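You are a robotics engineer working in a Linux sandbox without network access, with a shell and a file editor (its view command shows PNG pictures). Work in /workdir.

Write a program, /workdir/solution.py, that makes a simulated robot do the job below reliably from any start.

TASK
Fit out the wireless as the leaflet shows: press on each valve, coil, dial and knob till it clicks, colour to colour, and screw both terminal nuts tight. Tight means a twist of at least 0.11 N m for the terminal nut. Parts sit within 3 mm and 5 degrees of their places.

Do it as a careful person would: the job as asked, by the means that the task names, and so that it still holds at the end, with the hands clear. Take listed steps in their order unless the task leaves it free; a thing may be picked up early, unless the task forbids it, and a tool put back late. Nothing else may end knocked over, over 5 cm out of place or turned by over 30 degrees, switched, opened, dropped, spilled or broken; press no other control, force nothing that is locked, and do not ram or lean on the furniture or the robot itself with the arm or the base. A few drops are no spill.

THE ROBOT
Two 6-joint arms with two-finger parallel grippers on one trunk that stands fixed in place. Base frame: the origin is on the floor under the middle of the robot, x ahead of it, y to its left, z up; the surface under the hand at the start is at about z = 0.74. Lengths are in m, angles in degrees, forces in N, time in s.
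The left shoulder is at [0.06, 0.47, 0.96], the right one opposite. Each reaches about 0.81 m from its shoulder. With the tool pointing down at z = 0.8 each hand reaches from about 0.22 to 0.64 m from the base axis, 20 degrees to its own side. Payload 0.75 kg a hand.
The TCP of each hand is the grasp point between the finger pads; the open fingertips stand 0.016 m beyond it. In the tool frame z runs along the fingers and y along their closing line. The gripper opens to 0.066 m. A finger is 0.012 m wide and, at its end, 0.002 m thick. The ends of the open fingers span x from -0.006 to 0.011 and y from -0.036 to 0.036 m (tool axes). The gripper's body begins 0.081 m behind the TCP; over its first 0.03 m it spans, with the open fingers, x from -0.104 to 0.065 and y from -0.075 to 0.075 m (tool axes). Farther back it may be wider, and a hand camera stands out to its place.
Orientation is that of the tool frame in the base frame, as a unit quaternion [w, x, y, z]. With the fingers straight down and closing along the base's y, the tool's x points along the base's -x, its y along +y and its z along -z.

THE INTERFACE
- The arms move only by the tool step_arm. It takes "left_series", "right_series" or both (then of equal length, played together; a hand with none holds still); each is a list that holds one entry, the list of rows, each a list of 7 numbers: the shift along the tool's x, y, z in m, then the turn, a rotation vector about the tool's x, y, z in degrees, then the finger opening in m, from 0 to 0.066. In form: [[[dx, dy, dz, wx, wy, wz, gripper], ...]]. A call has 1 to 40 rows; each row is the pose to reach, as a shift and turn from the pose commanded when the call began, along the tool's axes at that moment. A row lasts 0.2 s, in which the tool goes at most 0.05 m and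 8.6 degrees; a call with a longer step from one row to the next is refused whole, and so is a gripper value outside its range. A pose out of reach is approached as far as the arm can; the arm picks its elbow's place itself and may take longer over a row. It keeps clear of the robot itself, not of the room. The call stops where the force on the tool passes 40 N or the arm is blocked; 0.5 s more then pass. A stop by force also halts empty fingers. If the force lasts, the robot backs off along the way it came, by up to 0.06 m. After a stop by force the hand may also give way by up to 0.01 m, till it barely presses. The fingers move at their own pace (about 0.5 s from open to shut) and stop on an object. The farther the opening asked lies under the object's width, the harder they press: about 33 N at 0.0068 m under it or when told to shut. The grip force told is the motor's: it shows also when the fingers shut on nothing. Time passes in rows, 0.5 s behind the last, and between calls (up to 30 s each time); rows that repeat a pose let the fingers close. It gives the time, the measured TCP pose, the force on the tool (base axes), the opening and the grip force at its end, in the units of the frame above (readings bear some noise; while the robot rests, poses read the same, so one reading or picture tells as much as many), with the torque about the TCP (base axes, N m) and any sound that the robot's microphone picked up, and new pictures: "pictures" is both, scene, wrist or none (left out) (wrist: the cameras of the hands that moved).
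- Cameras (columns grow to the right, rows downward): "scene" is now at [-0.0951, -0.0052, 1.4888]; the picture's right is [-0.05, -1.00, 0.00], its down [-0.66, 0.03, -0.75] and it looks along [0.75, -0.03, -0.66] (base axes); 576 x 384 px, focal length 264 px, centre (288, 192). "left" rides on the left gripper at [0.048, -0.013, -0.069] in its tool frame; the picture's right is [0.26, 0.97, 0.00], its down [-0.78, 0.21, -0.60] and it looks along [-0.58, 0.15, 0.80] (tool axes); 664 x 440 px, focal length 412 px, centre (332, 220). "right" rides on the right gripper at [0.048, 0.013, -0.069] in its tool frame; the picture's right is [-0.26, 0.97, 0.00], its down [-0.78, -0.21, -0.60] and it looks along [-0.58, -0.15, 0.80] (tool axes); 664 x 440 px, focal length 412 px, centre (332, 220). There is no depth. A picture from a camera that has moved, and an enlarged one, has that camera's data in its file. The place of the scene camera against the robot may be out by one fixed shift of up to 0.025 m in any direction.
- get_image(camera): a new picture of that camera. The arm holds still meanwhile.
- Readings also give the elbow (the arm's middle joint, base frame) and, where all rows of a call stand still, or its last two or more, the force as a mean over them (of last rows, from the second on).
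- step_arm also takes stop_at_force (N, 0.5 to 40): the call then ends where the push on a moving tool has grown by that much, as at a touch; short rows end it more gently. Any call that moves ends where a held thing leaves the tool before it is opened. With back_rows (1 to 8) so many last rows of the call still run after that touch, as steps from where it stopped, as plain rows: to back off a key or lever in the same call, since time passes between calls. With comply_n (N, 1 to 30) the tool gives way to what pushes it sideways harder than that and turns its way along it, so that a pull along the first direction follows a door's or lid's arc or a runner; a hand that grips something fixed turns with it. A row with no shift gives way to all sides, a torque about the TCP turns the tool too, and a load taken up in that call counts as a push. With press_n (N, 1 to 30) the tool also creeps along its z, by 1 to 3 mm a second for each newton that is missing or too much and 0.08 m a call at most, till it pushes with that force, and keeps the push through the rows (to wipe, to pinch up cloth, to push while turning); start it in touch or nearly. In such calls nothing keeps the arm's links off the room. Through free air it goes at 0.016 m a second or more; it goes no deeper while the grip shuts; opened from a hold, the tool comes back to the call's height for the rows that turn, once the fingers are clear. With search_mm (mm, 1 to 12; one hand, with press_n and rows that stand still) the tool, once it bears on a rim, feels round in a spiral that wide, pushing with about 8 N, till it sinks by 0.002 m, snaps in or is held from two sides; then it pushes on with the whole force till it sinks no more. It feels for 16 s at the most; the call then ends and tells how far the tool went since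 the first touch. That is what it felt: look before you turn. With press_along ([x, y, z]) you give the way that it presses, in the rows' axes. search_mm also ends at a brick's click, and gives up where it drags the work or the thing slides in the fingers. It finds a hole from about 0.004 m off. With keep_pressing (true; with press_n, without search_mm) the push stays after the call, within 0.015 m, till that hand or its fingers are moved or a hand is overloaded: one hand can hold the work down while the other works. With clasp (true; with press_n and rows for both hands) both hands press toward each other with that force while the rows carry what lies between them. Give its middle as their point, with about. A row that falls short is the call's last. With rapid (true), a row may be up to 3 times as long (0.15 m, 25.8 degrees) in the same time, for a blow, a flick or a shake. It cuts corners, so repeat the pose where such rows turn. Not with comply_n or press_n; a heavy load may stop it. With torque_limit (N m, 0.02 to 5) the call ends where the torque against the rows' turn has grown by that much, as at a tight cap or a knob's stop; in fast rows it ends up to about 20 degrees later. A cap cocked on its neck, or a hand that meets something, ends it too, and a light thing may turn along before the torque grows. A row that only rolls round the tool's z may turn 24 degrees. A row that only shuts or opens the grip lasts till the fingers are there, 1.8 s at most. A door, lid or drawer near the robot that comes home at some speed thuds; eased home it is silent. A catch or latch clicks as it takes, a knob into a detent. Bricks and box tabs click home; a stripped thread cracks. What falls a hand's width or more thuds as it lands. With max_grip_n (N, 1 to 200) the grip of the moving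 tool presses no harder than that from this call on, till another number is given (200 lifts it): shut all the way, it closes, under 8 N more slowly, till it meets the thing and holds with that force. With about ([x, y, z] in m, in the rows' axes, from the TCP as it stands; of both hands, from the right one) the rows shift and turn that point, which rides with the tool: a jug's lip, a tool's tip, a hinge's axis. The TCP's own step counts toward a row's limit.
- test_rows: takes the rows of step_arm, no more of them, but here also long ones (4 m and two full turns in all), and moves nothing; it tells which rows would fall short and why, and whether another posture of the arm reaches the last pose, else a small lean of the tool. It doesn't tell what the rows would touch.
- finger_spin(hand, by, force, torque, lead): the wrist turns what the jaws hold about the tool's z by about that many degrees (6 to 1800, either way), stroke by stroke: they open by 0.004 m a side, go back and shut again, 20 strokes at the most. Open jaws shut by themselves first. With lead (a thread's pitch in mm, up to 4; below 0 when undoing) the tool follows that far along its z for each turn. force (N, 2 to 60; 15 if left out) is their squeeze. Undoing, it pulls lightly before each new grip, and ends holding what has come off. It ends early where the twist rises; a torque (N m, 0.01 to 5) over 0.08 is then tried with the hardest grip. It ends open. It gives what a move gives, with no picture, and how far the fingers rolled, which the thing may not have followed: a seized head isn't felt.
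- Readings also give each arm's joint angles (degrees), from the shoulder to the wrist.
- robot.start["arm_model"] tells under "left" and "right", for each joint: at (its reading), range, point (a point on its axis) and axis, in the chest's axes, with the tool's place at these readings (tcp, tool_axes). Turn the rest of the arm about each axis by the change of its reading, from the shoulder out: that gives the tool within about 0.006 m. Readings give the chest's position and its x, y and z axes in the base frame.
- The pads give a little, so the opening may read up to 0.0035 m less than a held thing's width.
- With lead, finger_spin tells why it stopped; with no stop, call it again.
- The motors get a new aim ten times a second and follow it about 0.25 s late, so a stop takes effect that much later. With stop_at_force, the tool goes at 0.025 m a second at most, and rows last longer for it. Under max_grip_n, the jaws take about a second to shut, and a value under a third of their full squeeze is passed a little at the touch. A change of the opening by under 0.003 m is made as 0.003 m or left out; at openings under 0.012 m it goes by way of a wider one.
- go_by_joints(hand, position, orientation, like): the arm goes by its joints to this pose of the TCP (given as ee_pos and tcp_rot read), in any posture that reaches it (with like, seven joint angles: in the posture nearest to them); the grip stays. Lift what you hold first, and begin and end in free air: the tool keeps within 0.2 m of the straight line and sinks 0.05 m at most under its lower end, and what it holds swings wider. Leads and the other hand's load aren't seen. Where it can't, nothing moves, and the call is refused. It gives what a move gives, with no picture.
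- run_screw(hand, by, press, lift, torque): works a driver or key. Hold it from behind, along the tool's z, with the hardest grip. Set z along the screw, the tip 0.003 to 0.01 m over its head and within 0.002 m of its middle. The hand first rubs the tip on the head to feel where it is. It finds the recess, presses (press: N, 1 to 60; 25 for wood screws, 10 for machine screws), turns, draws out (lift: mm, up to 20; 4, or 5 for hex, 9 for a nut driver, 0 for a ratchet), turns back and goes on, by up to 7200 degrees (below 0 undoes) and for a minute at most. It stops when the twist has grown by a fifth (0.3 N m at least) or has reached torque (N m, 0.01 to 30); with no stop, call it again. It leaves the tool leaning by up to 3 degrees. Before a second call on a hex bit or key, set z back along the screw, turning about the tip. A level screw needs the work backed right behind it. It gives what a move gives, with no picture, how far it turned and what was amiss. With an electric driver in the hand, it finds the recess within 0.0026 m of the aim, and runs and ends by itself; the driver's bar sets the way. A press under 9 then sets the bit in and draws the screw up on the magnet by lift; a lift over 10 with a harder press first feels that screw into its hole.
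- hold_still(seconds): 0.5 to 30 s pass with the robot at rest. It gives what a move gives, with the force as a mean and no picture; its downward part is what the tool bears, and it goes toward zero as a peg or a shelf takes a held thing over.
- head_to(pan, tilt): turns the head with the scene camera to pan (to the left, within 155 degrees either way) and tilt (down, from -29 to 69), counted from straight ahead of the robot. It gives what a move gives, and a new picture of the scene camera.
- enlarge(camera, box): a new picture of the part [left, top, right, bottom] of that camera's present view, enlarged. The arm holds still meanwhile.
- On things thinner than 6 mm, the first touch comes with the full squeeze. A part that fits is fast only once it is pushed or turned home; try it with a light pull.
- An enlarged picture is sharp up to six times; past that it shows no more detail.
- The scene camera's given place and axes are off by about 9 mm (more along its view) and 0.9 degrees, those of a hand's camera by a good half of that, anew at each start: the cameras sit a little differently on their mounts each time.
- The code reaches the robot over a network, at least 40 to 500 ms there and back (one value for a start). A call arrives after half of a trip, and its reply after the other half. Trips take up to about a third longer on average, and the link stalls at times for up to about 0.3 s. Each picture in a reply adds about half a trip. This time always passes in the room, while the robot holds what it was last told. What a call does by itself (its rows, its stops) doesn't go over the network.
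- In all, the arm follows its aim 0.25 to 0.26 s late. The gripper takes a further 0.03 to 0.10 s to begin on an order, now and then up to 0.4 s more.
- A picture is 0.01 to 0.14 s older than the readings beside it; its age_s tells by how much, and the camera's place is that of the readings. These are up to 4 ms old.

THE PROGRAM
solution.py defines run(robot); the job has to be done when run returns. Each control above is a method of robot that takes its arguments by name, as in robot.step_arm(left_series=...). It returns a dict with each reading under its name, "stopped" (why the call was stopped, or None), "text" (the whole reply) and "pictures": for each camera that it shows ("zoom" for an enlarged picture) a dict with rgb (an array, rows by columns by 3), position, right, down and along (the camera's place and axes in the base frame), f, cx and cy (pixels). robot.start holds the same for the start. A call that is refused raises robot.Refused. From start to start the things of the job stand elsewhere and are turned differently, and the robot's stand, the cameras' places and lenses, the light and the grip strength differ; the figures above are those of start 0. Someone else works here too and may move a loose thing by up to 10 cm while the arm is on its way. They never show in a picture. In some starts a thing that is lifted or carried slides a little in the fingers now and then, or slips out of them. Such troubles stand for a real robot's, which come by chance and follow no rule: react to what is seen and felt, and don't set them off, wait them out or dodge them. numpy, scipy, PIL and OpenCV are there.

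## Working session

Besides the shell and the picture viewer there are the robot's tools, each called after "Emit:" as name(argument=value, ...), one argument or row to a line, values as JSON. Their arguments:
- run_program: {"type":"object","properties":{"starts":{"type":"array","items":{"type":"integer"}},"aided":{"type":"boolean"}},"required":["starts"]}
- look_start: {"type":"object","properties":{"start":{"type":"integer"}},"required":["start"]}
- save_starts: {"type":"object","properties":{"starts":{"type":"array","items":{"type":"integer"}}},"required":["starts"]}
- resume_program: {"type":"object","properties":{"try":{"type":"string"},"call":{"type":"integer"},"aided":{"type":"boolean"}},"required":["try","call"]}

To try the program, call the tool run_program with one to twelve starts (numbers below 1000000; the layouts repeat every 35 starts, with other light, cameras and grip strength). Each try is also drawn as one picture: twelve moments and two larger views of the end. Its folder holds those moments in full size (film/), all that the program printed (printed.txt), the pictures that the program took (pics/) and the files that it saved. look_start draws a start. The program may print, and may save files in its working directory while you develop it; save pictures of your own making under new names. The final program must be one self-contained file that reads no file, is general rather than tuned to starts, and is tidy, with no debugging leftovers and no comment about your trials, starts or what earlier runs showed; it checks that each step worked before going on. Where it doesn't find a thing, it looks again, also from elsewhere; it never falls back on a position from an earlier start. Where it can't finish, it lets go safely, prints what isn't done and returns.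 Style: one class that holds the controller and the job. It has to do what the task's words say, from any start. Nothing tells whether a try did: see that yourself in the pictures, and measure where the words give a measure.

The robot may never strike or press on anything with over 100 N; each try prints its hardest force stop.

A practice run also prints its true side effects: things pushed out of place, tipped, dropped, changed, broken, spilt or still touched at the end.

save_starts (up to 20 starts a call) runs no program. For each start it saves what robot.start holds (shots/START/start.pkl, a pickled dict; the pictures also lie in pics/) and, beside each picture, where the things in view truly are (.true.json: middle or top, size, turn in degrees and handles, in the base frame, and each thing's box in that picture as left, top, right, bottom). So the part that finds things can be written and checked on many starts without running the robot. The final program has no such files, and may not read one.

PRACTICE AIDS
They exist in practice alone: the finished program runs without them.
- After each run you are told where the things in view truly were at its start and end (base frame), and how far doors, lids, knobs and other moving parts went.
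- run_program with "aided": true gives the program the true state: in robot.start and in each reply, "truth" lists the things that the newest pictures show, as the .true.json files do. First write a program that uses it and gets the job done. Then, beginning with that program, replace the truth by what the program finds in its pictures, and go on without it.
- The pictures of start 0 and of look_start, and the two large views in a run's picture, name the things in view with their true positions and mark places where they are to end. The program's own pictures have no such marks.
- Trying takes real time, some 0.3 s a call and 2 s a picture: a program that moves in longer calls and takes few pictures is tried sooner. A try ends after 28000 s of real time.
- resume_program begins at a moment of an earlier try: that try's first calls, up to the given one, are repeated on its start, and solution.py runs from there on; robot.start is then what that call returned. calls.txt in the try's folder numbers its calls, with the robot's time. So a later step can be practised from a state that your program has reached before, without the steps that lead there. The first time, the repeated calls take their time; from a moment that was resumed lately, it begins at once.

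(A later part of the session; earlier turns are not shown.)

```bash
cd /workdir; cat src/c_shapes.py src/d_motion.py
```

```text
# ---------------------------------------------------------------- what the things look like
# An outline is a table of edge points: place, tangent, the way inward, and the colour that rises inward.

RED, YELLOW, GREEN, BLUE = (1, -0.5, -0.5), (0.5, 0.5, -1), (-0.7, 1, -0.3), (-0.8, -0.2, 1)
ORANGE, PURPLE, BRASS, WOOD, HOLE = (0.8, -0.4, -0.6), (0.3, -1, 0.7), (0.7, 0.3, -1), (1, -0.4, -0.6), (-1, 0, 0.5)
AXIS = (0, 0)
PANEL = 56.0
COLUMNS = (-35, 23, 81, 139)
SOCKETS = {colour: (x, 62) for colour, x in zip((RED, YELLOW, GREEN, BLUE), COLUMNS)}
PATCHES = {ORANGE: (-148, 62), PURPLE: (-96, 62)}
KNOB_SPINDLES = [(x, 10) for x in COLUMNS]
DIAL_SPINDLES = [(-45, -48), (-128, -48)]
POSTS = [(60, -60), (135, -60)]


def line(a, b, inward, colour, n):
    a, b = np.array(a, float), np.array(b, float)
    points = a + np.outer(np.arange(n) + 0.5, b - a) / n
    return np.c_[points, np.tile([*(b - a) / np.linalg.norm(b - a), *inward, *colour], (n, 1))]


def arc(centre, z, r, colour, n, middle=0.0, half=np.pi):
    a = middle + half * ((2 * np.arange(n) + 1) / n - 1)
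    out = np.c_[np.cos(a), np.sin(a), 0 * a]
    return np.c_[[*centre, z] + r * out, np.cross(UP, out), -out, np.tile(colour, (n, 1))]


def near_arc(centre, z, r, eye, colour, n, half=1.3):
    return arc(centre, z, r, colour, n, azimuth(eye[:2] - centre), half)


def far_arc(centre, z, r, eye, colour, n, half=np.pi / 2):
    return arc(centre, z, r, colour, n, azimuth(centre - eye[:2]), half)


def flanks(centre, r0, z0, r1, z1, eye, colour, n):
    """The two lines along which an upright cone or cylinder is seen against its ground."""
    away, slope = eye - [*centre, z0], (r1 - r0) / (z1 - z0)
    half = np.arccos(np.clip((r0 + slope * away[2]) / (np.hypot(*away[:2]) + 1e-6), -1, 1))
    outs = [turn(2, azimuth(away) + a)[:, 0] for a in (half, -half)]
    return np.vstack([line([*centre, z0] + r0 * e, [*centre, z1] + r1 * e, -e, colour, n) for e in outs])


def unhidden(table, eye, pillars):
    """The edge points that no pillar (x, y, radius, foot, top) hides from the eye."""
    x, y, r, foot, top = np.transpose(pillars)[..., None]
    sight = eye - table[:, :3]
    low, high = np.sort(np.clip((np.array([foot, top]) - table[:, 2]) / (sight[:, 2] + 1e-9), 0, 1), axis=0)
    dx, dy = table[:, 0] - x, table[:, 1] - y
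    k = np.clip(-(dx * sight[:, 0] + dy * sight[:, 1]) / ((sight[:, :2] ** 2).sum(1) + 1e-9), low, high)
    return table[~((np.hypot(dx + k * sight[:, 0], dy + k * sight[:, 1]) < r) & (high > low)).any(0)]


def wireless_outline(eye, pillars=()):
    edges, pillars = [], list(pillars)
    for colour, at in SOCKETS.items():
        edges += [arc(at, PANEL, 24.63, colour, 36), arc(at, PANEL + 11, 15.33, DARK, 28),
                  far_arc(at, PANEL + 11, 18, eye, LIGHT, 12)]
        pillars.append((*at, 17.4, PANEL, PANEL + 10.4))
    for at in KNOB_SPINDLES + DIAL_SPINDLES:
        edges += [flanks(at, 2.8, PANEL + 1, 2.8, PANEL + 9, eye, BRASS, 4), far_arc(at, PANEL + 13, 1.7, eye, BRASS, 3, 1.0)]
        pillars.append((*at, 2.4, PANEL, PANEL + 10))
    for at in POSTS:
        edges += [far_arc(at, PANEL + 3.85, 8.66, eye, BRASS, 12), far_arc(at, PANEL + 17.1, 2, eye, BRASS, 3, 1.0),
                  flanks(at, 2.9, PANEL + 10, 2.9, PANEL + 15, eye, BRASS, 3)]
        pillars.append((*at, 2.6, PANEL, PANEL + 15))
    for s in (1, -1):
        for colour, (x, y) in PATCHES.items():
            edges += [line([x + s * 13.7, y - 24, PANEL], [x + s * 13.7, y + 24, PANEL], [-s, 0, 0], colour, 10),
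                      line([x - 13.5, y + s * 24.2, PANEL], [x + 13.5, y + s * 24.2, PANEL], [0, -s, 0], colour, 7)]
            pillars.append((x, y + s * 9.5, 2.5, PANEL, PANEL + 12))
        zx, zy = PANEL - 3.8 * (s * eye[:2] > (168, 93))
        edges += [line([s * 167.7, -92, zx], [s * 167.7, 92, zx], [s, 0, 0], WOOD, 24),
                  line([-167, s * 92.6, zy], [167, s * 92.6, zy], [0, s, 0], WOOD, 40)]
        if s * eye[0] > 180:
            edges.append(line([s * 178.2, -98, 2.8], [s * 178.2, 98, 2.8], [s, 0, 0], LIGHT, 20))
        if s * eye[1] > 105:
            edges.append(line([-173, s * 103.6, 2.8], [173, s * 103.6, 2.8], [0, s, 0], LIGHT, 30))
    return unhidden(np.vstack(edges), eye, pillars)


def knob_outline(eye):
    return np.vstack([arc(AXIS, 19.2, 7.87, BRASS, 40), near_arc(AXIS, 0.4, 12.55, eye, ANY, 14),
                      far_arc(AXIS, 18.6, 12.25, eye, ANY, 20, 1.4), flanks(AXIS, 12.8, 1.5, 12.8, 17.5, eye, ANY, 4)])


def nut_outline(eye):
    collar = np.vstack([near_arc(AXIS, 0.3, 8.7, eye, ANY, 22), flanks(AXIS, 8.6, 0.8, 8.6, 4.5, eye, ANY, 3)])
    return np.vstack([arc(AXIS, 15.9, 3.12, DARK, 24), near_arc(AXIS, 7, 12.85, eye, ANY, 14),
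                      near_arc(AXIS, 15.9, 12.2, eye, ANY, 14), far_arc(AXIS, 15.4, 12.4, eye, ANY, 20, 1.4),
                      flanks(AXIS, 12.85, 8, 12.85, 14.5, eye, ANY, 4), unhidden(collar, eye, [(0, 0, 12.3, 7.3, 16)])])


def dial_outline(eye):
    edges = [arc(AXIS, 24.1, 10.36, BRASS, 40), near_arc(AXIS, 0.8, 28.2, eye, ANY, 30, np.pi / 2),
             far_arc(AXIS, 1.6, 28.2, eye, ANY, 24), far_arc(AXIS, 23.4, 16.2, eye, ANY, 14, 1.0)]
    return unhidden(np.vstack(edges), eye, [(0, 0, 15, 3, 22)])


def valve_outline(colour, eye):
    edges = [flanks(AXIS, 14.85, 3, 14.85, 28, eye, colour, 14), flanks(AXIS, 7.5, 47, 7.5, 64, eye, DARK, 8),
             flanks(AXIS, 14.45, 38, 19.05, 56, eye, ANY, 8)]
    if eye[2] > 8:
        edges.append(near_arc(AXIS, 1.7, 14.75, eye, colour, 20))
    if eye[2] > 38:
        edges += [far_arc(AXIS, 29.9, 14.8, eye, colour, 16, 1.3), near_arc(AXIS, 29.9, 14.8, eye, ANY, 14, 1.2)]
    return unhidden(np.vstack(edges), eye, [(0, 0, 6.8, 44, 70), (0, 0, 2.5, 30, 44)])


def coil_outline(colour, radius, eye):
    """A wound disc across x, upright on a dark block."""
    swing, middle = turn(1, np.pi / 2), np.array([0, 0, 16.6 + radius])
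    seen = (eye - middle) @ swing
    if abs(seen[2]) > 12:
        near, r = np.sign(seen[2]), radius - 0.35
        disc = [far_arc(AXIS, near * 8.5, r, seen, colour, 24, 1.4), near_arc(AXIS, -near * 8.5, r, seen, colour, 24, 1.4),
                arc(AXIS, near * 9.95, 9.65, -np.array(colour), 16)]
    else:
        disc = [near_arc(AXIS, s * 10, radius - 2, seen, colour, 16, 1.0) for s in (1, -1)]
        for s, rim in zip((1, -1), disc):
            rim[:, 6:9] = 0, 0, -s
    disc = moved(np.vstack(disc + [flanks(AXIS, radius, -7, radius, 7, seen, colour, 6)]), middle, swing)
    corners = np.array([[1, 1, 1], [-1, 1, 1], [-1, -1, 1], [1, -1, 1]]) * [9.7, 17.9, 0.4]
    sides = list(zip(corners, np.roll(corners, -1, 0)))
    front = [(eye - a) @ np.cross(b - a, UP) > 0 for a, b in sides]
    block = [line(a, b, UP, ANY, 8) for (a, b), shown in zip(sides, front) if shown]
    block += [line(a + UP, a + 12 * UP, -a * [1, 1, 0], ANY, 6) for k, a in enumerate(corners) if front[k] != front[k - 1]]
    return np.vstack([disc[disc[:, 2] > 19], *block])


def drum(r, foot, top, eye, colour, n):
    """The bounds of an upright cylinder, seen from any side."""
    ends = [(far_arc if faces else near_arc)(AXIS, z, r, eye, colour, n, 1.4) for z, faces in ((foot, eye[2] < foot), (top, eye[2] > top))]
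    table = np.vstack(ends + [flanks(AXIS, r, foot, r, top, eye, colour, int((top - foot) / 3))])
    table[:, 6:9] = ([0, 0, (foot + top) / 2] - table[:, :3]) / r
    return table


def turned_outline(drums, cap, eye):
    """A part of drums (radius, foot, top) with a hole below and a cap (radius, colour) on top, seen from any side."""
    top = drums[-1][2]
    edges = [drum(*sizes, eye, ANY, int(10 + sizes[0] / 2)) for sizes in drums]
    if eye[2] < -0.2 * np.linalg.norm(eye):
        edges.append(arc(AXIS, 0, 3.1, HOLE, 18))
    if eye[2] > 0.2 * np.linalg.norm(eye):
        edges.append(arc(AXIS, top, *cap, 18))
    return unhidden(np.vstack(edges), eye, [(0, 0, r - 0.8, foot + 0.4, top - 0.4) for r, foot, top in drums])


def lying_valve_outline(colour, eye):
    glass = [flanks(AXIS, 13.9, 38, 18.7, 56, eye, ANY, 9), flanks(AXIS, 19.1, 60, 17.4, 72, eye, ANY, 5)]
    return np.vstack([drum(14.55, 0.3, 29, eye, colour, 16), *glass])


def lying_coil_outline(colour, radius, eye):
    """A wound disc across y, beside a dark block."""
    middle, swing = np.array([0, 0, 16.6 + radius]), turn(0, np.pi / 2)
    seen = (eye - middle) @ swing
    holes = [arc(AXIS, z, 9.65, -np.array(colour), 16) for z in (10, -10) if seen[2] / z > 3]
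    disc = np.vstack([drum(radius - 0.2, -9, 9, seen, colour, 22), *holes])
    corners = lattice([-17.9, 17.9], [-9.7, 9.7], [0.3, 16.6])
    block = []
    for a, b in combinations(corners, 2):
        faces = [(eye - a)[k] * (a - corners.mean(0))[k] > 0 for k in range(3) if a[k] == b[k]]
        if len(faces) == 2 and faces[0] != faces[1] and a[2] + b[2] < 30:
            block.append(line(a, b, (corners.mean(0) - a) / 10, ANY, 10))
    return np.vstack([moved(disc, middle, swing), *block])


def moved(table, t, R):
    """An outline that is turned and shifted."""
    return np.c_[t + table[:, :3] @ R.T, table[:, 3:6] @ R.T, table[:, 6:9] @ R.T, table[:, 9:]]


def finger_outline(opening, eye):
    finger = np.vstack([line([8.2, 0.1, 16.1], [-0.2, -0.2, 15.6], [0, 1, 0], DARK, 8),
                        line([-2.2, 0.0, 13.6], [-18.1, 4.3, -29.4], [0, 1, 0], DARK, 16),
                        line([8.65, 2.0, 14.2], [15.25, 16.5, -18.8], [-1, 0, 0], DARK, 16)])
    finger[:, 1] += opening * 500
    return np.vstack([finger, finger * [1, -1, 1, 1, -1, 1, 1, -1, 1, 1, 1, 1]])


def finger_hulls(opening):
    wedge = [[-2.5, -0.8, 16.5], [9.5, -0.8, 17], [9.5, 2.5, 17], [-29, 6, -55], [16.5, 18, -20], [-29, 42, -55]]
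    root = [[16.5, 18, -20], [17.5, 30, -27], [17.5, 50, -35], [10, 50, -50], [-29, 6, -55], [-29, 50, -55]]
    return [(np.array(corners) + [0, opening * 500, 0]) * [1, s, 1] / 1000 for corners in (wedge, root) for s in (1, -1)]


# A kind of part: its outline; its body as pillars (y, radius, top); a ring on it (radius, height) and that ring's
# tint against the table (lighter, redder, bluer); its height and width at the grip; and how high over the panel it
# stands when it meets its place and when it is home. Coils are flat; valves are tall, and sink into their places.
Kind = namedtuple("Kind", "name outline pillars ring tint grip width meets home flat tall fall", defaults=[False, False, None])
Fall = namedtuple("Fall", "pinch axis swings tip rise")
Part = namedtuple("Part", "kind t R")
Place = namedtuple("Place", "kind at")

NUT = Kind("terminal nut", nut_outline, ((0, 13, 16),), (12.5, 11), (-0.68, 0.21, -0.72), 0.0125, 0.025, 0.017, 0.004)
KNOB = Kind("knob", knob_outline, ((0, 13, 19),), (10.3, 19), (0.48, -0.14, 0.23), 0.013, 0.025, 0.0135, 0.0005)
DIAL = Kind("dial", dial_outline, ((0, 17, 24), (0, 28.5, 5)), (16.5, 14), (-1.25, 0.33, -0.26), 0.017, 0.032, 0.0135, 0.0005)
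COILS = {colour: Kind(name + " coil", partial(coil_outline, colour, r), tuple((y, 11, 16 + 2 * r) for y in np.linspace(10 - r, r - 10, 4)),
                      (6, 16 + 1.63 * r), tint, 0.02 + r / 1000, 0.019, 0.012, 0.0, True)
         for name, colour, r, tint in (("purple", PURPLE, 22, (-0.35, 0.17, 0.79)), ("orange", ORANGE, 29, (-0.38, 0.38, -0.58)))}
VALVES = {colour: Kind(name + " valve", partial(valve_outline, colour), ((0, 19.5, 88),), (15, 14), tint, 0.06, 0.036, 0.011, 0.0, tall=True)
          for name, colour, tint in (("red", RED, (-0.85, 0.89, -0.36)), ("yellow", YELLOW, (-0.42, 0.05, -0.98)),
                                     ("green", GREEN, (-0.78, -0.62, 0.04)), ("blue", BLUE, (-0.6, -0.46, 1.0)))}
LEAFLET = ([Place(NUT, at) for at in POSTS],
           [Place(KNOB, at) for at in KNOB_SPINDLES],
           [Place(DIAL, at) for at in DIAL_SPINDLES],
           [Place(kind, PATCHES[colour]) for colour, kind in COILS.items()],
           [Place(kind, SOCKETS[colour]) for colour, kind in VALVES.items()])
PLACES = [place for step in LEAFLET for place in step]
UPRIGHT = {place.kind.name: place.kind for place in PLACES}


def fallen(kind, outline, drums, middle, width, tilt, after, grip, swing, tint=None):
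    """The kind that a part becomes as it rests on its drums at a tilt, from which it is to be turned to the tilt after.

    Its frame is on the ground under the height middle of its axis, with y towards its top. It is gripped at the
    height grip, and the hand may swing round it by so many degrees.
    """
    def level(z, tilt):
        return max((z - end) * np.cos(tilt) + r * np.sin(tilt) for r, *ends in drums for end in ends)

    tilt, after = np.radians([tilt, after])
    R = turn(0, -tilt)
    t = level(middle, tilt) * UP - middle * R[:, 2]
    ends = [(t + z * R[:, 2], r) for r, *ends in drums for z in ends]
    top = max(centre[2] + r * np.sin(tilt) for centre, r in ends)
    pinch, swings = (t + grip * R[:, 2]) / 1000, tuple(np.radians(np.arange(-swing, swing + 1, 12)))
    return kind._replace(
        outline=lambda eye: moved(outline((eye - t) @ R), t, R),
        pillars=tuple((centre[1], max(r, width / 2 * kind.flat), top) for centre, r in ends),
        ring=(width / 4, level(middle, tilt) + 3), tint=tint or (kind.tint[0] / 2, kind.tint[1], kind.tint[2] + 0.12),
        grip=pinch[2], width=width / 1000, flat=tilt < 3, tall=False,
        fall=Fall(tuple(pinch), tuple(UP if kind.flat else R[:, 2]), swings, tilt - after, level(grip, after) / 1000))


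def turned_falls(kind, drums, cap, width, *rests):
    """The fallen kinds of a turned part, one for each way in which it may rest."""
    outline = partial(turned_outline, drums, cap)
    return [fallen(kind, outline, drums, np.mean(drums[-1][1:]), width, *rest) for rest in rests]


def coil_falls(colour, r, tilt):
    """The fallen kinds of a coil: flat on its side, and at a tilt on its edge."""
    def on_edge(eye):
        return moved(flat(eye @ turn(2, np.pi / 2)), 0, turn(2, np.pi / 2))

    flat, hub = partial(lying_coil_outline, colour, r), 16.6 + r
    return [fallen(COILS[colour], flat, [(10, 8, hub)], hub, 2 * r, 90, 0, hub, 24),
            fallen(COILS[colour], on_edge, [(17.9, 0, 17), (r, hub)], hub, 19, tilt, 0, hub, 0)]


FALLS = {NUT: turned_falls(NUT, [(8.7, 0, 4.5), (12.7, 7, 16)], (3.1, HOLE), 25,
                           (180, 100, 9, 180), (90, 18, 11.5, 12, NUT.tint), (59, 10, 11.5, 12, NUT.tint)),
         KNOB: turned_falls(KNOB, [(12.5, 0, 19)], (7.9, BRASS), 25, (180, 100, 7, 180), (87, 15, 9.5, 12)),
         DIAL: turned_falls(DIAL, [(28.2, 0, 2), (16.4, 4, 24)], (10.4, BRASS), 56,
                            (180, 122, 1, 180, (-0.25, 0.1, 0.18)), (118, 35, 1, 12)),
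         COILS[PURPLE]: coil_falls(PURPLE, 22, 84), COILS[ORANGE]: coil_falls(ORANGE, 29, 75)}
FALLS |= {kind: [fallen(kind, partial(lying_valve_outline, colour), [(14.85, 0, 30), (18.3, 58, 70)], 15, 36, 87, 0, 60, 24)]
          for colour, kind in VALVES.items()}


def body_of(kind):
    """Points round a part, in its own frame."""
< truncated lines 266-307 >
...   return []
    table, found = np.nanmedian(colours, axis=0), []
    for kind in kinds:
        match = np.concatenate([likeness(view, kind, chunk, table) for chunk in np.array_split(feet, 4)])
        for _ in range(25):
            t = feet[match.argmax()]
            if match.max() < 0.35:
                break
            match[np.linalg.norm(feet - t, axis=1) < 0.02] = 0
            for agree, part in fits_round(view, kind, t):
                if agree > least and (alike := likeness(view, kind, part.t[None], table)[0]) > 0.2:
                    found.append((agree + 0.15 * alike, part))
    return found


def best_spotted(views, kinds, near):
    """The part of any of these kinds that is best borne out by views, each with its ground, and lies least far from a point; or None."""
    guesses = [guess for view, feet in views if len(feet) > 50 for guess in spot(view, kinds, feet, 0.56)]
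    if near[2] < TABLE + 0.01:
        guesses += [guess for view, _ in views for kind in kinds for guess in fits_round(view, kind, near) if guess[0] > 0.62]
    scored = [(0.48, None)]
    for _, guess in sorted(guesses, key=lambda guess: -guess[0]):
        if len(scored) < 30 and not any(part.kind is guess.kind and np.linalg.norm(guess.t - part.t) < 0.008
                                        and guess.R[:, 0] @ part.R[:, 0] > 0.99 for _, part in scored[1:]):
            seen = sorted(agree for agree, _ in filter(None, (settle(view, guess, 4, 5) for view, _ in views)))[-4:]
            scored.append(((sum(seen) + 0.4) / (len(seen) + 1) - 0.3 * np.linalg.norm((guess.t - near)[:2]), guess))
    return max(scored, key=lambda pair: pair[0])[1]
# ---------------------------------------------------------------- the controller and the job

OFFSET, PLAY, CAMERA = ({hand: slice(k + 18 * i, k + 6 + 18 * i) for i, hand in enumerate(SIDE)} for k in (0, 6, 12))
WIRELESS, IN_HAND, HEAD, STATES = slice(36, 39), slice(39, 45), slice(45, 51), 51
PLAY_SIZE = np.radians([0.15, 0.15, 0.2, 0.4, 0.6, 0.3])
BACKLASH = np.radians([0.7, -0.7, 1.4, -1.4, 2.1, -2.1])
PINCH = np.array([0.002, 0.0, 0.008])
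FOOTPRINT = np.array([0.18, 0.105])
SEARCH = lattice(range(-8, 9), range(-8, 9), range(-22, 23))
PUSHES = (0.0005, 0.003, 0.008)
STROKE, TIGHT = np.radians(270), 0.3
LEANS = np.radians(np.arange(0, 79, 3))
LIFT = 0.0025 * UP
FRONT, SIDES = [(0.35, 0.0), (0.35, 0.14), (0.35, -0.14)], [(x, y * side) for x, y in ((0.37, 0.26), (0.47, 0.28), (0.47, 0.39)) for side in (1, -1)]
Grasp = namedtuple("Grasp", "cost hand part lean heading goal turned")


def best_apart(options, margin):
    """Of options (cost, bearing, pose), the cheapest poses whose bearings lie apart, and within a margin of the least cost."""
    chosen = []
    for cost, bearing, pose in sorted(options, key=lambda option: option[0]):
        if cost < np.inf and all(abs(bearing - other) > 0.5 and cost < least + margin for least, other, _ in chosen):
            chosen.append((cost, bearing, pose))
    return [pose for _, _, pose in chosen]


class Fitter:
    def __init__(self, robot):
        self.robot = robot
        self.reply = robot.start
        self.aim = {hand: self.joints(hand) + self.lead(hand) for hand in SIDE}
        self.astray = {hand: np.zeros(6) for hand in SIDE}
        self.opening = {hand: WIDEST for hand in SIDE}
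        self.last_seen = dict(self.aim)
        self.mount = dict(MOUNT)
        arm = np.r_[np.radians([1.2, 1.0, 1.2, 2.5, 2.5, 2.5]), PLAY_SIZE, [0.0007] * 3, np.radians([0.3] * 3)]
        self.state = np.zeros(STATES)
        self.state[WIRELESS] = 0.56, 0.0, -np.pi / 2
        self.doubt = np.diag(np.r_[arm, arm, np.zeros(15)] ** 2)
        self.doubt[HEAD, HEAD] = spread(14, 0.7)
        self.head = None
        self.holder = self.held = self.origin = self.last_grip = None
        self.loose, self.fitted, self.tight, self.calibrated = [], [], [], []
        self.wary = {hand: 0 * LEANS for hand in SIDE}
        self.clicks = 0
        self.ready = False

    # ------------------------------------------------------------ moving

    def call(self, name, **args):
        reply = getattr(self.robot, name)(**args)
        if "left_ee_pos" in reply:
            self.reply = reply
        heard = str(reply.get("heard"))
        self.clicks += ("snap" in heard or "click" in heard) - ("pop" in heard)
        return reply

    def joints(self, hand):
        """The motors' angles, sharpened by the finer reading of the tool's place."""
        q = np.radians(self.reply[hand + "_joint angles"])[[0, 1, 3, 4, 5, 6]]
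        q[[0, 3, 5]] *= -SIDE[hand]
        p, _, J = forward(hand, q)
        return q + J[:3].T @ np.linalg.solve(J[:3] @ J[:3].T + 0.005 * np.eye(3), self.reply[hand + "_ee_pos"] - p)

    def lead(self, hand):
        """How far the motors' aims lie from the joints, told by the force readings of a hand that touches nothing."""
        _, R, J = forward(hand, self.joints(hand))
        wrench = np.r_[self.reply[hand + "_ft_force"], self.reply[hand + "_wrist_torque"]]
        return -wrench @ carried(-HAND * R[:, 2]) @ J / STIFFNESS

    def joint_errors(self, hand):
        return self.state[OFFSET[hand]] + self.state[PLAY[hand]]

    def posture(self, hand):
        return self.joints(hand) + self.joint_errors(hand)

    def pose(self, hand):
        return forward(hand, self.posture(hand))[:2]

    def width(self, hand):
        return self.reply[hand + "_gripper_width"]

    def play(self, hand, rows, aim, **options):
        """Play rows of shifts and turns that end at a joint aim."""
        rows = [[*row, self.opening[hand]] for row in np.round(np.array(rows) * [1, 1, 1, *[180 / np.pi] * 3], 5).tolist()]
        reply = self.call("step_arm", **{hand + "_series": [rows]}, **options)
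        q, reply["short"] = self.joints(hand), any("out of reach" in key for key in reply)
        if reply["short"] or reply["stopped"]:
            aim, self.astray[hand] = q + sag(hand, q), np.zeros(6)
        self.aim[hand] = aim if abs(aim[3] - q[3]) < 0.1 else inverse(hand, *forward(hand, aim)[:2], near=q)
        return reply

    def send(self, hand, aims, **options):
        """Go through a list of joint aims, with more rows where a step would be too long."""
        steps = [self.aim[hand]]
        for q in aims:
            (p0, R0, _), (p1, R1, _) = forward(hand, steps[-1]), forward(hand, q)
            n = int(max(np.linalg.norm(p1 - p0) / 0.042, np.linalg.norm(log(R0.T @ R1)) / 0.12)) + 1
            steps += list(np.linspace(steps[-1], q, n + 1)[1:])
        for k in range(1, len(steps), 20):
            (p0, R0, _), *poses = (forward(hand, q - sag(hand, q)) for q in [self.aim[hand], *steps[k:k + 20]])
            reply = self.play(hand, [np.r_[R0.T @ (p - p0), log(R0.T @ R)] for p, R, _ in poses], steps[k:k + 20][-1], **options)
            if reply["short"] or reply["stopped"]:
                break
        return reply

    def hop(self, hand, aim):
        """Go a short way by the joints, which also works with a straight wrist."""
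        (p, R, _), side = forward(hand, aim - sag(hand, aim)), -SIDE[hand]
        like = np.insert(np.degrees(aim) * [side, 1, 1, side, 1, side], 2, 0)
        self.call("go_by_joints", hand=hand, position=p.tolist(), like=like.tolist(),
                  orientation=np.roll(Rotation.from_matrix(R).as_quat(), 1).tolist())
        self.aim[hand] = inverse(hand, *forward(hand, aim)[:2], near=self.joints(hand))

    def move(self, hand, *goals, step=0.03):
        """Go through postures in straight lines; where the arm falls short with a straight wrist, hop past that place."""
        errors = self.joint_errors(hand)
        path = [q - errors for a, b in zip((self.posture(hand), *goals), goals) for q in between(hand, a, b, step)]
        path = np.clip(path, *JOINT_ENDS)
        for _ in range(4):
            reply = self.send(hand, leading(hand, self.joints(hand), self.aim[hand], path))
            if reply["stopped"] or not reply["short"]:
                break
            path = path[min(np.linalg.norm((path - self.joints(hand))[:, :3], axis=1).argmin() + 2, len(path) - 1):]
            if abs(self.joints(hand)[4]) < 0.12:
                self.hop(hand, path[0])
        if reply["stopped"] or reply["short"]:
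            self.check_grip()
            raise RuntimeError(f"the {hand} hand does not get where it is to go")
        astray = self.joints(hand) + np.clip(self.lead(hand), *1.3 * friction(hand, path[-1])) - self.aim[hand]
        self.aim[hand], self.astray[hand] = self.aim[hand] + 0.25 * astray, 0.75 * astray

    def nudge(self, hand, tip, target, touch=False):
        """Bring a point of the tool to a target close by.

        The arm takes turns only coarsely, so this looks for the plain shift that drags the joints there through their friction.
        """
        q, (p, R, J), (aim_p, aim_R, aim_J) = self.joints(hand), forward(hand, self.posture(hand)), forward(hand, self.aim[hand])
        winding = np.linalg.solve(aim_J.T @ aim_J + 1e-5 * np.eye(6), aim_J[:3].T)
        (low, high), effect = friction(hand, q), (carried(R @ tip) @ J)[:3]
        shift = way = target - p - R @ tip
        for cell in (0.001, 0.0002, 0.00005):
            shifts = shift + cell * SEARCH
            lead = self.aim[hand] + self.astray[hand] - q + shifts @ winding.T
            miss = (lead - np.clip(lead, low, high)) @ effect.T - way
            shift = shifts[(miss**2 @ [1, 1, 0.3] + (shifts - way) ** 2 @ [0.015, 0.015, 0.002]).argmin()]
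        n = int(np.linalg.norm(shift) / 0.003) + 2
        rows = np.outer(np.arange(1, n + 1) / n, np.r_[shift @ aim_R, 0, 0, 0])
        if not self.play(hand, rows, inverse(hand, aim_p + shift, aim_R, near=self.aim[hand]))["stopped"] and not touch:
            moved = self.joints(hand) - q
            lead = np.select([moved > 0.002, moved < -0.002], [high, low], np.clip(self.lead(hand), low, high))
            self.astray[hand] += 0.6 * (self.joints(hand) + lead - self.aim[hand] - self.astray[hand])

    def roll(self, hand, by, **options):
        n = int(abs(by) / 0.4) + 1
        return self.play(hand, np.outer(np.arange(1, n + 1) / n, ROLL * by), self.aim[hand] + ROLL * by, **options)

    def set_fingers(self, hand, opening, **options):
        self.opening[hand] = float(min(opening, WIDEST))
        return self.play(hand, np.zeros((3, 6)), self.aim[hand], **options)

    def push(self, hand, point, newtons):
        """Bear down that much harder at a point, by winding up each joint with the torque that it takes."""
        p, _, J = forward(hand, self.posture(hand))
        wind = (carried(point - p) @ J)[2] * -newtons / STIFFNESS
        return self.send(hand, [self.aim[hand] + wind * k for k in (1 / 3, 2 / 3, 1, 1)])

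    def feel(self, hand):
        """Bear down lightly and feel round for the way in."""
        down = (-UP @ self.pose(hand)[1]).tolist()
        if not self.play(hand, np.zeros((3, 6)), self.aim[hand], press_n=8, search_mm=3, press_along=down)["stopped"]:
            self.aim[hand], self.astray[hand] = self.joints(hand) + self.lead(hand), np.zeros(6)

    def ease(self, hand, share=1.0):
        """Take that share of the push off the joints."""
        back = self.joints(hand) + friction(hand, self.aim[hand]).mean(0) - self.astray[hand] - self.aim[hand]
        return self.send(hand, [self.aim[hand] + back * share * k for k in (1 / 3, 2 / 3, 1)])

    # ------------------------------------------------------------ keeping clear

    def wireless(self):
        x, y, heading = self.state[WIRELESS]
        return np.array([x, y, TABLE]), turn(2, heading)

    def on_panel(self, place, height=0.0):
        """A part of the place's kind, upright at that height over the place."""
        t, R = self.wireless()
        return Part(place.kind, t + R @ [*place.at, PANEL] / 1000 + height * UP, R)

    def pillars(self, but=None):
        """All that stands on the table and the panel, but for one part or place, as rows of x, y, radius, foot, top."""
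        parts = [part for part in self.loose if part is not but]
        parts += [self.on_panel(place, place.kind.home) for place in self.fitted if place is not but]
        rows = [[*(t + R[:, 1] * y / 1000)[:2], r / 1000, t[2], t[2] + top / 1000] for kind, t, R in parts for y, r, top in kind.pillars]
        for place in PLACES:
            if place not in self.fitted and place is not but:
                t = self.on_panel(place).t
                rows.append([*t[:2], 0.018 if place.kind.tall else 0.01, t[2], t[2] + place.kind.meets])
        return np.array(rows).reshape(-1, 5)

    def clearance(self, points, pillars, slack=0.0):
        """The least gap between the points and anything; slack lets each come nearer to what lies flat under it."""
        t, R = self.wireless()
        z = points[:, 2] - TABLE
        chassis = np.maximum((np.abs((points - t) @ R[:, :2]) - FOOTPRINT).max(1), z + slack - PANEL / 1000)
        trunk = np.maximum(points[:, 0] - 0.21, z - 0.1)
        aside = np.hypot(points[:, :1] - pillars[:, 0], points[:, 1:2] - pillars[:, 1]) - pillars[:, 2]
        return min(gaps.min() for gaps in (z + slack, chassis, trunk, np.maximum(aside, points[:, 2:] - pillars[:, 4])))

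    def room(self, points, pillars):
        """The least gap, seen from above, between the points and the wireless or a pillar."""
        t, R = self.wireless()
        aside = np.hypot(points[:, :1] - pillars[:, 0], points[:, 1:2] - pillars[:, 1]) - pillars[:, 2]
        return min(aside.min(), (np.abs((points - t) @ R[:, :2]) - FOOTPRINT).max(1).min())

    def skin(self, hand):
        """Points round the hand and what it holds, in the tool frame."""
        points = hand_points(hand, self.width(hand))
        if self.holder == hand:
            points = np.vstack([points, hull_of(self.in_hand())])
        return points

    def travel(self, hand, goal):
        """Go to a posture: straight up as far as it takes to clear everything, across, and straight down."""
        ends = [(q, forward(hand, q)[0]) for q in (self.posture(hand), goal)]
        points, pillars = self.skin(hand), self.pillars()
        for height in min(p[2] for _, p in ends) + np.arange(0, 0.25, 0.015):
            stops = [shifted(hand, q, np.r_[p[:2], max(p[2], height)]) for q, p in ends]
            poses = (forward(hand, q) for q in stops[:1] + between(hand, *stops, 0.025))
            if all(self.clearance(p + points @ R.T, pillars) > 0.022 for p, R, _ in poses):
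                break
        way = [q for q, (_, p) in zip(stops, ends) if p[2] < height]
        self.move(hand, *way, goal)

    def park(self, hand):
        home = np.array([0.35, 0.42 * SIDE[hand], 1.0])
        if np.linalg.norm(self.pose(hand)[0] - home) > 0.03:
            self.travel(hand, inverse(hand, home, tool_axes(0, 0.15)))

    def park_both(self):
        for hand in sorted(SIDE, key=lambda hand: -self.pose(hand)[0][2]):
            self.park(hand)
```

```bash
cd /workdir; cat src/e_sight.py src/f_find.py
```

```text
    # ------------------------------------------------------------ seeing

    def camera(self, hand):
        """The place and axes of a hand's camera in the tool frame."""
        (t, R), error = self.mount[hand], self.state[CAMERA[hand]]
        return t + error[:3], exp(error[3:]) @ R

    def in_hand(self):
        """The held part in the tool frame."""
        (kind, t, R), error = self.held, self.state[IN_HAND]
        return Part(kind, t + error[:3], exp(error[3:]) @ R)

    def carrying(self):
        """The held part in the base frame."""
        (p, axes), (kind, t, R) = self.pose(self.holder), self.in_hand()
        return Part(kind, p + axes @ t, axes @ R)

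    def forget(self, block, doubt):
        self.doubt[block] = self.doubt[:, block] = 0
        self.doubt[block, block] = doubt

    def jostle(self, by, hand):
        """Allow for the wireless and a hand having been pushed by about that much."""
        self.doubt[WIRELESS, WIRELESS] += np.diag([by, by, 4 * by]) ** 2
        self.doubt[PLAY[hand], PLAY[hand]] += np.eye(6) * by**2

    def age(self, hand):
        """Let the play that was last seen in the joints fade with the way they have gone since."""
        q, k = self.joints(hand), PLAY[hand]
        keep = np.exp(-np.linalg.norm(q - self.last_seen[hand]) / 0.8 - 0.01)
        self.state[k] *= keep
        self.doubt[k] *= keep
        self.doubt[:, k] *= keep
        self.doubt[k, k] += np.diag(PLAY_SIZE**2) * (1 - keep**2)
        self.last_seen[hand] = q

    def eye(self, camera):
        """The place and axes of a camera in the base frame."""
        if camera == "scene":
            return self.head.t + self.state[HEAD][:3], exp(self.state[HEAD][3:]) @ self.head.R
        (p, axes), (t, R) = self.pose(camera), self.camera(camera)
        return p + axes @ t, axes @ R

    def view(self, camera, picture):
        return view_of(picture, *self.eye(camera))

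    def picture(self, camera, at=None, zoom=1.0):
        """A new picture, enlarged round a point by zoom."""
        if camera in SIDE:
            self.age(camera)
        if zoom == 1:
            return self.call("get_image", camera=camera)["pictures"][camera]
        whole = self.view(camera, self.robot.start["pictures"][camera])
        half = np.array(whole.rgb.shape[1::-1]) / (2 * zoom)
        middle = np.clip(project(whole, at), half, (2 * zoom - 1) * half)
        return self.call("enlarge", camera=camera, box=np.r_[middle - half, middle + half].astype(int).tolist())["pictures"]["zoom"]

    def hands_in(self, camera):
        """Clouds of points that stand in a camera's way: its own fingers, and the other hands and forearms."""
        hulls = []
        for hand in SIDE:
            (p, R), points = self.pose(hand), hand_points(hand, self.width(hand))
            hulls += [p + part @ R.T for part in finger_hulls(self.width(hand))]
            if hand != camera:
                joint = lattice(*[[-0.03, 0.03]] * 3)
                hulls += [p + points[points[:, 2] < -0.06] @ R.T, np.vstack([p - HAND * R[:, 2] + joint, self.reply[hand + "_elbow"] + joint])]
        return hulls

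    def seeming(self, camera, t):
        """How errors in the state make a thing at t seem shifted and turned to a camera."""
        H, from_eye = np.zeros((6, STATES)), -carried(t - self.eye(camera)[0])
        if camera == "scene":
            H[:, HEAD] = from_eye
        else:
            p, R, J = forward(camera, self.posture(camera))
            H[:, OFFSET[camera]] = H[:, PLAY[camera]] = -carried(t - p) @ J
            H[:, CAMERA[camera]] = from_eye @ np.kron(np.eye(2), R)
        return H

    def swaying(self, t):
        """How errors in the state shift and turn the held part at t."""
        p, R, J = forward(self.holder, self.posture(self.holder))
        H = np.zeros((6, STATES))
        H[:, OFFSET[self.holder]] = H[:, PLAY[self.holder]] = carried(t - p) @ J
        H[:, IN_HAND] = np.kron(np.eye(2), R)
        return H

    def correct(self, expect, outline, blur, agree, least=16):
        """Fit that many points of an outline and take the result into the state; a surprising fit has to agree better.

        expect() gives the view, the thing's pose, and how errors in the state bear on that pose.
        """
        before = self.state.copy()
        for final in (False, True):
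            view, t, R, H = expect()
            expected = H @ self.doubt @ H.T + blur
            fit, firm = locate(view, outline, t, R, expected * 4, least), np.linalg.inv(expected)
            if fit is None or fit.agree < agree + min(0.15, 10 / fit.count, 0.006 * fit.shift @ firm @ fit.shift):
                self.state = before
                return None
            gain = self.doubt @ H.T @ firm
            self.state += gain @ fit.shift
            if final or np.abs(fit.shift * [1, 1, 1, 0.2, 0.2, 0.2]).max() < 0.006:
                self.doubt -= gain @ (expected - np.linalg.inv(fit.weight / 4 + firm)) @ gain.T
                return fit

    def fitted_hulls(self):
        return [hull_of(self.on_panel(place, place.kind.home)) for place in self.fitted]

    def hidden_by_parts(self):
        """The pillars of the fitted parts in the frame of the wireless."""
        return [(x, y + dy, r + 1, PANEL - 1, PANEL + kind.home * 1000 + top + 1)
                for kind, (x, y) in self.fitted for dy, r, top in kind.pillars]

    def see_wireless(self, camera, picture):
        """Fit the wireless to a picture; failing that, try whether the arm's waist has gone through its backlash."""

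        def expect():
            t, R = self.wireless()
            H, hulls = self.seeming(camera, t), self.hands_in(camera)
            H[[0, 1, 5], WIRELESS] = np.eye(3)
            if self.holder:
                hulls.append(hull_of(self.carrying()))
            return blinded(self.view(camera, picture), hulls), t, R, H

        see = partial(self.correct, expect, partial(wireless_outline, pillars=self.hidden_by_parts()), spread(0.1, 0.03))
        fit = see(0.5)
        for swing in BACKLASH if camera in SIDE and fit is None else ():
            self.state[PLAY[camera].start] += swing
            if fit := see(0.56, 60):
                break
            self.state[PLAY[camera].start] -= swing
        return fit

    def see_held(self, camera, picture):
        """Fit the held part to a picture, but for what has sunk into a socket; a hand's own camera sees too little of a coil's block."""
        def expect():
            (_, t, R), view = self.carrying(), self.view(camera, picture)
            across = self.pose(self.holder)[1][:, 1]
            hulls = [hull for hull in self.hands_in(camera) if ((hull - t) @ across * ((view.t - t) @ across)).max() > 0]
            hulls += [hull for hull in self.fitted_hulls() if (hull.mean(0) - t)[:2] @ (view.t - t)[:2] > 0]
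            return blinded(view, [] if own else hulls), t, R, self.seeming(camera, t) + self.swaying(t)

        def outline(eye):
            table = kind.outline(eye)
            return table[table[:, 2] > (17 if own and kind in COILS.values() else sunk * 1000 + 2)]

        (kind, foot, _), own = self.carrying(), camera == self.holder
        rims = [self.on_panel(place, kind.meets).t - foot for place in PLACES if place.kind is kind and kind.tall]
        sunk, top = max((rim[2] for rim in rims if np.linalg.norm(rim) < 0.025), default=-1), kind.pillars[0][2]
        lever, ray = carried(-top / 2000 * UP), np.r_[foot - self.eye(camera)[0], 0, 0, 0]
        blur = lever @ spread(0.2, 0.8 if own else 70 / top) @ lever.T + np.outer(ray, ray) * (0.015 if own else 0.5 / top) ** 2
        return self.correct(expect, outline, blur, 0.5 if own else 0.54)

    def see_fingers(self, hand):
        """Find where the camera sits on the hand, from the fingers at two openings."""
        sights, (t, R) = [], MOUNT[hand]
        for opening in (0.03, WIDEST):
            picture = self.set_fingers(hand, opening, pictures="wrist")["pictures"][hand]
            sights.append((view_of(picture, t, R), partial(finger_outline, self.width(hand))))
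        pose = np.zeros(3), np.eye(3), spread(4, 0.4)
        depths = np.outer(np.arange(-0.012, 0.013, 0.003), np.r_[R[:, 2], 0, 0, 0])
        fit = max((align(sights, *pose, vote(*sight, *pose, 70, depths)[1]) for sight in sights), key=lambda fit: fit.agree)
        if fit.agree > 0.55:
            self.mount[hand] = fit.R.T @ (t - fit.t), fit.R.T @ R
        return fit.agree > 0.55

    def viewpoint(self, hand, point, distance, lean, heading):
        """The tool pose at which the hand's camera looks at a point from that distance, leaning more if it must."""
        t, axes = MOUNT[hand]
        for lean in np.arange(lean, 1.2, 0.05):
            R = tool_axes(heading, lean)
            p = point - R @ (t + distance * axes[:, 2])
            if stretch(hand, p, R) < 0.575:
                break
        return p, R

    def find_wireless(self):
        """Search the head's picture for the wireless, which faces the robot more or less; gives that picture."""
        for tilt in (48, 42, 54):
            if self.head is None or tilt != 48:
                self.head = view_of(self.call("head_to", pan=0, tilt=tilt)["pictures"]["scene"])
            t, R = self.wireless()[0], turn(2, -np.pi / 2)
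            picture = self.picture("scene", t - [0.04, 0, 0], 2.8)
            if self.doubt[WIRELESS, WIRELESS].any() and self.see_wireless("scene", picture):
                return picture
            outline, headings = partial(wireless_outline, pillars=self.hidden_by_parts()), np.radians(np.arange(-40, 41, 4))
            found = vote(self.view("scene", picture), outline, t, R, spread([100, 100, 1], [0.1, 0.1, 4]), 96, np.outer(headings, ROLL))[1]
            self.state[WIRELESS] = *(t + found[:3])[:2], azimuth(R[:, 0]) + found[5]
            self.forget(WIRELESS, np.diag([0.04, 0.04, 0.05]) ** 2)
            if self.see_wireless("scene", picture):
                return picture
        raise RuntimeError("the wireless is not to be seen")

    def calibrate(self, hand):
        """Look at the wireless from several postures, to learn the errors of the arm's joints."""
        good = 0
        for lean, distance, swing in ((20, 0.33, 0), (25, 0.26, 30), (50, 0.28, 0), (10, 0.24, -25), (30, 0.36, 15), (15, 0.3, -10)):
            t, R = self.wireless()
            point = t + R @ [-0.04 * SIDE[hand], 0.01, 0.06 + max(0.0, np.radians(lean - 35) * distance)]
            heading = azimuth(point - SHOULDER[hand]) + np.radians(swing) * SIDE[hand]
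            self.travel(hand, inverse(hand, *self.viewpoint(hand, point, distance, np.radians(lean), heading)))
            good += self.see_wireless(hand, self.picture(hand)) is not None
            if good == 4:
                self.calibrated.append(hand)
                return self.park(hand)
        raise RuntimeError(f"the {hand} camera does not see the wireless")

    # ------------------------------------------------------------ finding the loose parts

    def clear_view(self, camera, picture):
        """A view without the hands and the parts that are on the wireless."""
        return blinded(self.view(camera, picture), self.hands_in(camera) + self.fitted_hulls())

    def ground(self, view):
        """The points of the table and the panel that a view shows."""
        (t, R), (rows, columns) = self.wireless(), view.rgb.shape[:2]
        pixels = lattice(np.arange(0, columns, 3), np.arange(0, rows, 3), [0])[:, :2]
        rays = np.c_[(pixels - view.c) / view.f, np.ones(len(pixels))] @ view.R.T
        rays /= np.minimum(rays[:, 2:], -1e-3)
        low, high = (np.c_[view.t[:2] + rays[:, :2] * (z - view.t[2]), np.full(len(rays), z)] for z in (TABLE, TABLE + PANEL / 1000))
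        under, panel = ((np.abs((points - t) @ R[:, :2]) < FOOTPRINT).all(1) for points in (low, high))
        table = ~panel & ~under & (np.abs(low[:, :2] - [0.54, 0]) < [0.33, 0.58]).all(1)
        table &= (low[:, 0] < t[0] + 0.22) | (np.abs(low[:, 1] - t[1]) > 0.2)
        return np.vstack([low[table], high[panel]])

    def survey_views(self):
        """Views of the table, first from the head and then from the hands."""
        yield self.clear_view("scene", self.find_wireless())
        for side in SIDE.values():
            yield self.clear_view("scene", self.picture("scene", np.array([0.5, 0.3 * side, TABLE]), 780 / self.head.f))
        for x, y, swing in ((0.62, 0.3, -30), (0.62, 0.32, 35), (0.42, 0.25, 0), (0.55, 0.05, 0)):
            for hand, side in SIDE.items():
                point = np.array([x, y * side, TABLE])
                heading = azimuth(point - SHOULDER[hand]) + np.radians(swing) * side
                self.opening[hand] = WIDEST
                self.travel(hand, inverse(hand, *self.viewpoint(hand, point, 0.34, 0.1, heading)))
                view = self.clear_view(hand, self.picture(hand))
                self.park(hand)
                yield view

    def missing(self):
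        """The kinds of the parts that are neither on the wireless nor known on the table."""
        kinds = [place.kind for place in PLACES if place not in self.fitted]
        for part in self.loose:
            kinds.remove(UPRIGHT[part.kind.name])
        return kinds

    def search(self, views, kinds, near, within):
        """Add the part of one of these kinds that the views show within a distance of a point, if there is one; gives it."""
        known, grounds = [hull_of(part) for part in self.loose], map(self.ground, views)
        grounds = [feet[(cdist(feet, [near])[:, 0] < within) & (cdist(feet, [*SHOULDER.values()]).min(1) < 0.8)] for feet in grounds]
        part = best_spotted([(blinded(view, known), feet) for view, feet in zip(views, grounds)], kinds, near)
        self.loose += [part] * (part is not None)
        return part

    def survey(self):
        """Find all the loose parts anew; those that are not found standing are sought lying near the last grip."""
        self.park_both()
        kinds, before, found, views = {place.kind for place in PLACES if place not in self.fitted}, self.loose, [], []
        for view in self.survey_views():
            views.append(view)
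            found += spot(view, kinds, self.ground(view))
            self.loose = []
            for _, part in sorted(found, key=lambda scored: -scored[0]):
                if part.kind in self.missing() and all(np.linalg.norm(part.t - other.t) > 0.022 for other in self.loose):
                    self.loose.append(part)
            if len(views) >= 3 and not self.missing():
                break
        if self.last_grip is not None:
            for kind in self.missing():
                lying = [part.t for part in before if part.kind.fall and part.kind.name == kind.name]
                self.search(views, FALLS[kind], (lying or [self.last_grip])[0], 0.4)
            for part in self.loose:
                if part.kind.fall or not any(old.kind is part.kind and np.linalg.norm(old.t - part.t) < 0.012 for old in before):
                    self.examine(part)

    def examine(self, part):
        """Look from close by at how a part rests; gives it as it is now seen, or None."""
        hand, kind = min(SIDE, key=lambda hand: np.linalg.norm(part.t - SHOULDER[hand])), UPRIGHT[part.kind.name]
        others, guess, views = [other for other in self.loose if other is not part], part._replace(kind=kind), []
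        self.loose, self.opening[hand] = others + [guess], WIDEST
        for pose in self.vantages(hand, guess, azimuth(part.t - SHOULDER[hand]))[:3]:
            self.travel(hand, inverse(hand, *pose))
            views.append(self.clear_view(hand, self.picture(hand)))
        self.park(hand)
        self.loose = others
        return self.search(views, [kind] + FALLS[kind], part.t, 0.07)

    def vantages(self, hand, part, heading):
        """Roomy tool poses in which a hand's camera has a part in plain sight, looking about along a heading."""
        top, points, options = part.kind.pillars[0][2] / 1000, hand_points(hand, WIDEST), []
        target, pillars, others = part.t + top / 3 * UP, self.pillars(), self.pillars(part)
        for back, lean, swing in lattice([0, 0.04, 0.08, 0.14], [-0.4, -0.1, 0.2, 0.4, 0.6], np.arange(-3, 4) * 0.3):
            p, R = self.viewpoint(hand, target, 0.17 + top + back, lean, heading + swing)
            hidden = self.clearance(np.linspace(target, p + R @ MOUNT[hand][0], 16)[2:], others) < 0.008
            cost = (back / 0.04) ** 2 + (1 + R[2, 2]) * 30 + 2 * (lean < 0) + (swing / 0.3) ** 2 + 10 * hidden
            options.append((cost + self.strain(hand, p - 0.015 * UP, R, points, pillars), swing, (p, R)))
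        return best_apart(options, np.inf)

    def inspect(self, hand, part, heading):
        """Look at a part and its neighbours from close by; gives the part as it is now seen."""
        k = next(k for k, other in enumerate(self.loose) if other is part)
        self.opening[hand] = WIDEST
        for pose in self.vantages(hand, part, heading)[:3]:
            self.travel(hand, inverse(hand, *pose))
            view = self.clear_view(hand, self.picture(hand))
            seen = [settle(view, other, 8, 15) or (0, None) for other in self.loose]
            if seen[k][0] > 0.52:
                self.loose = [new if agree > 0.6 or old is part else old for old, (agree, new) in zip(self.loose, seen)]
                return self.loose[k]
        raise RuntimeError(f"the {part.kind.name} is not where it was")

    def seems_gone(self, part):
        """Whether the head has a clear view of a part's place and does not see the part there."""
        agree, seen = settle(self.clear_view("scene", self.picture("scene", part.t + 0.03 * UP, 6.0)), part, 5, 10) or (0, None)
        return seen is not None and agree < 0.4
```

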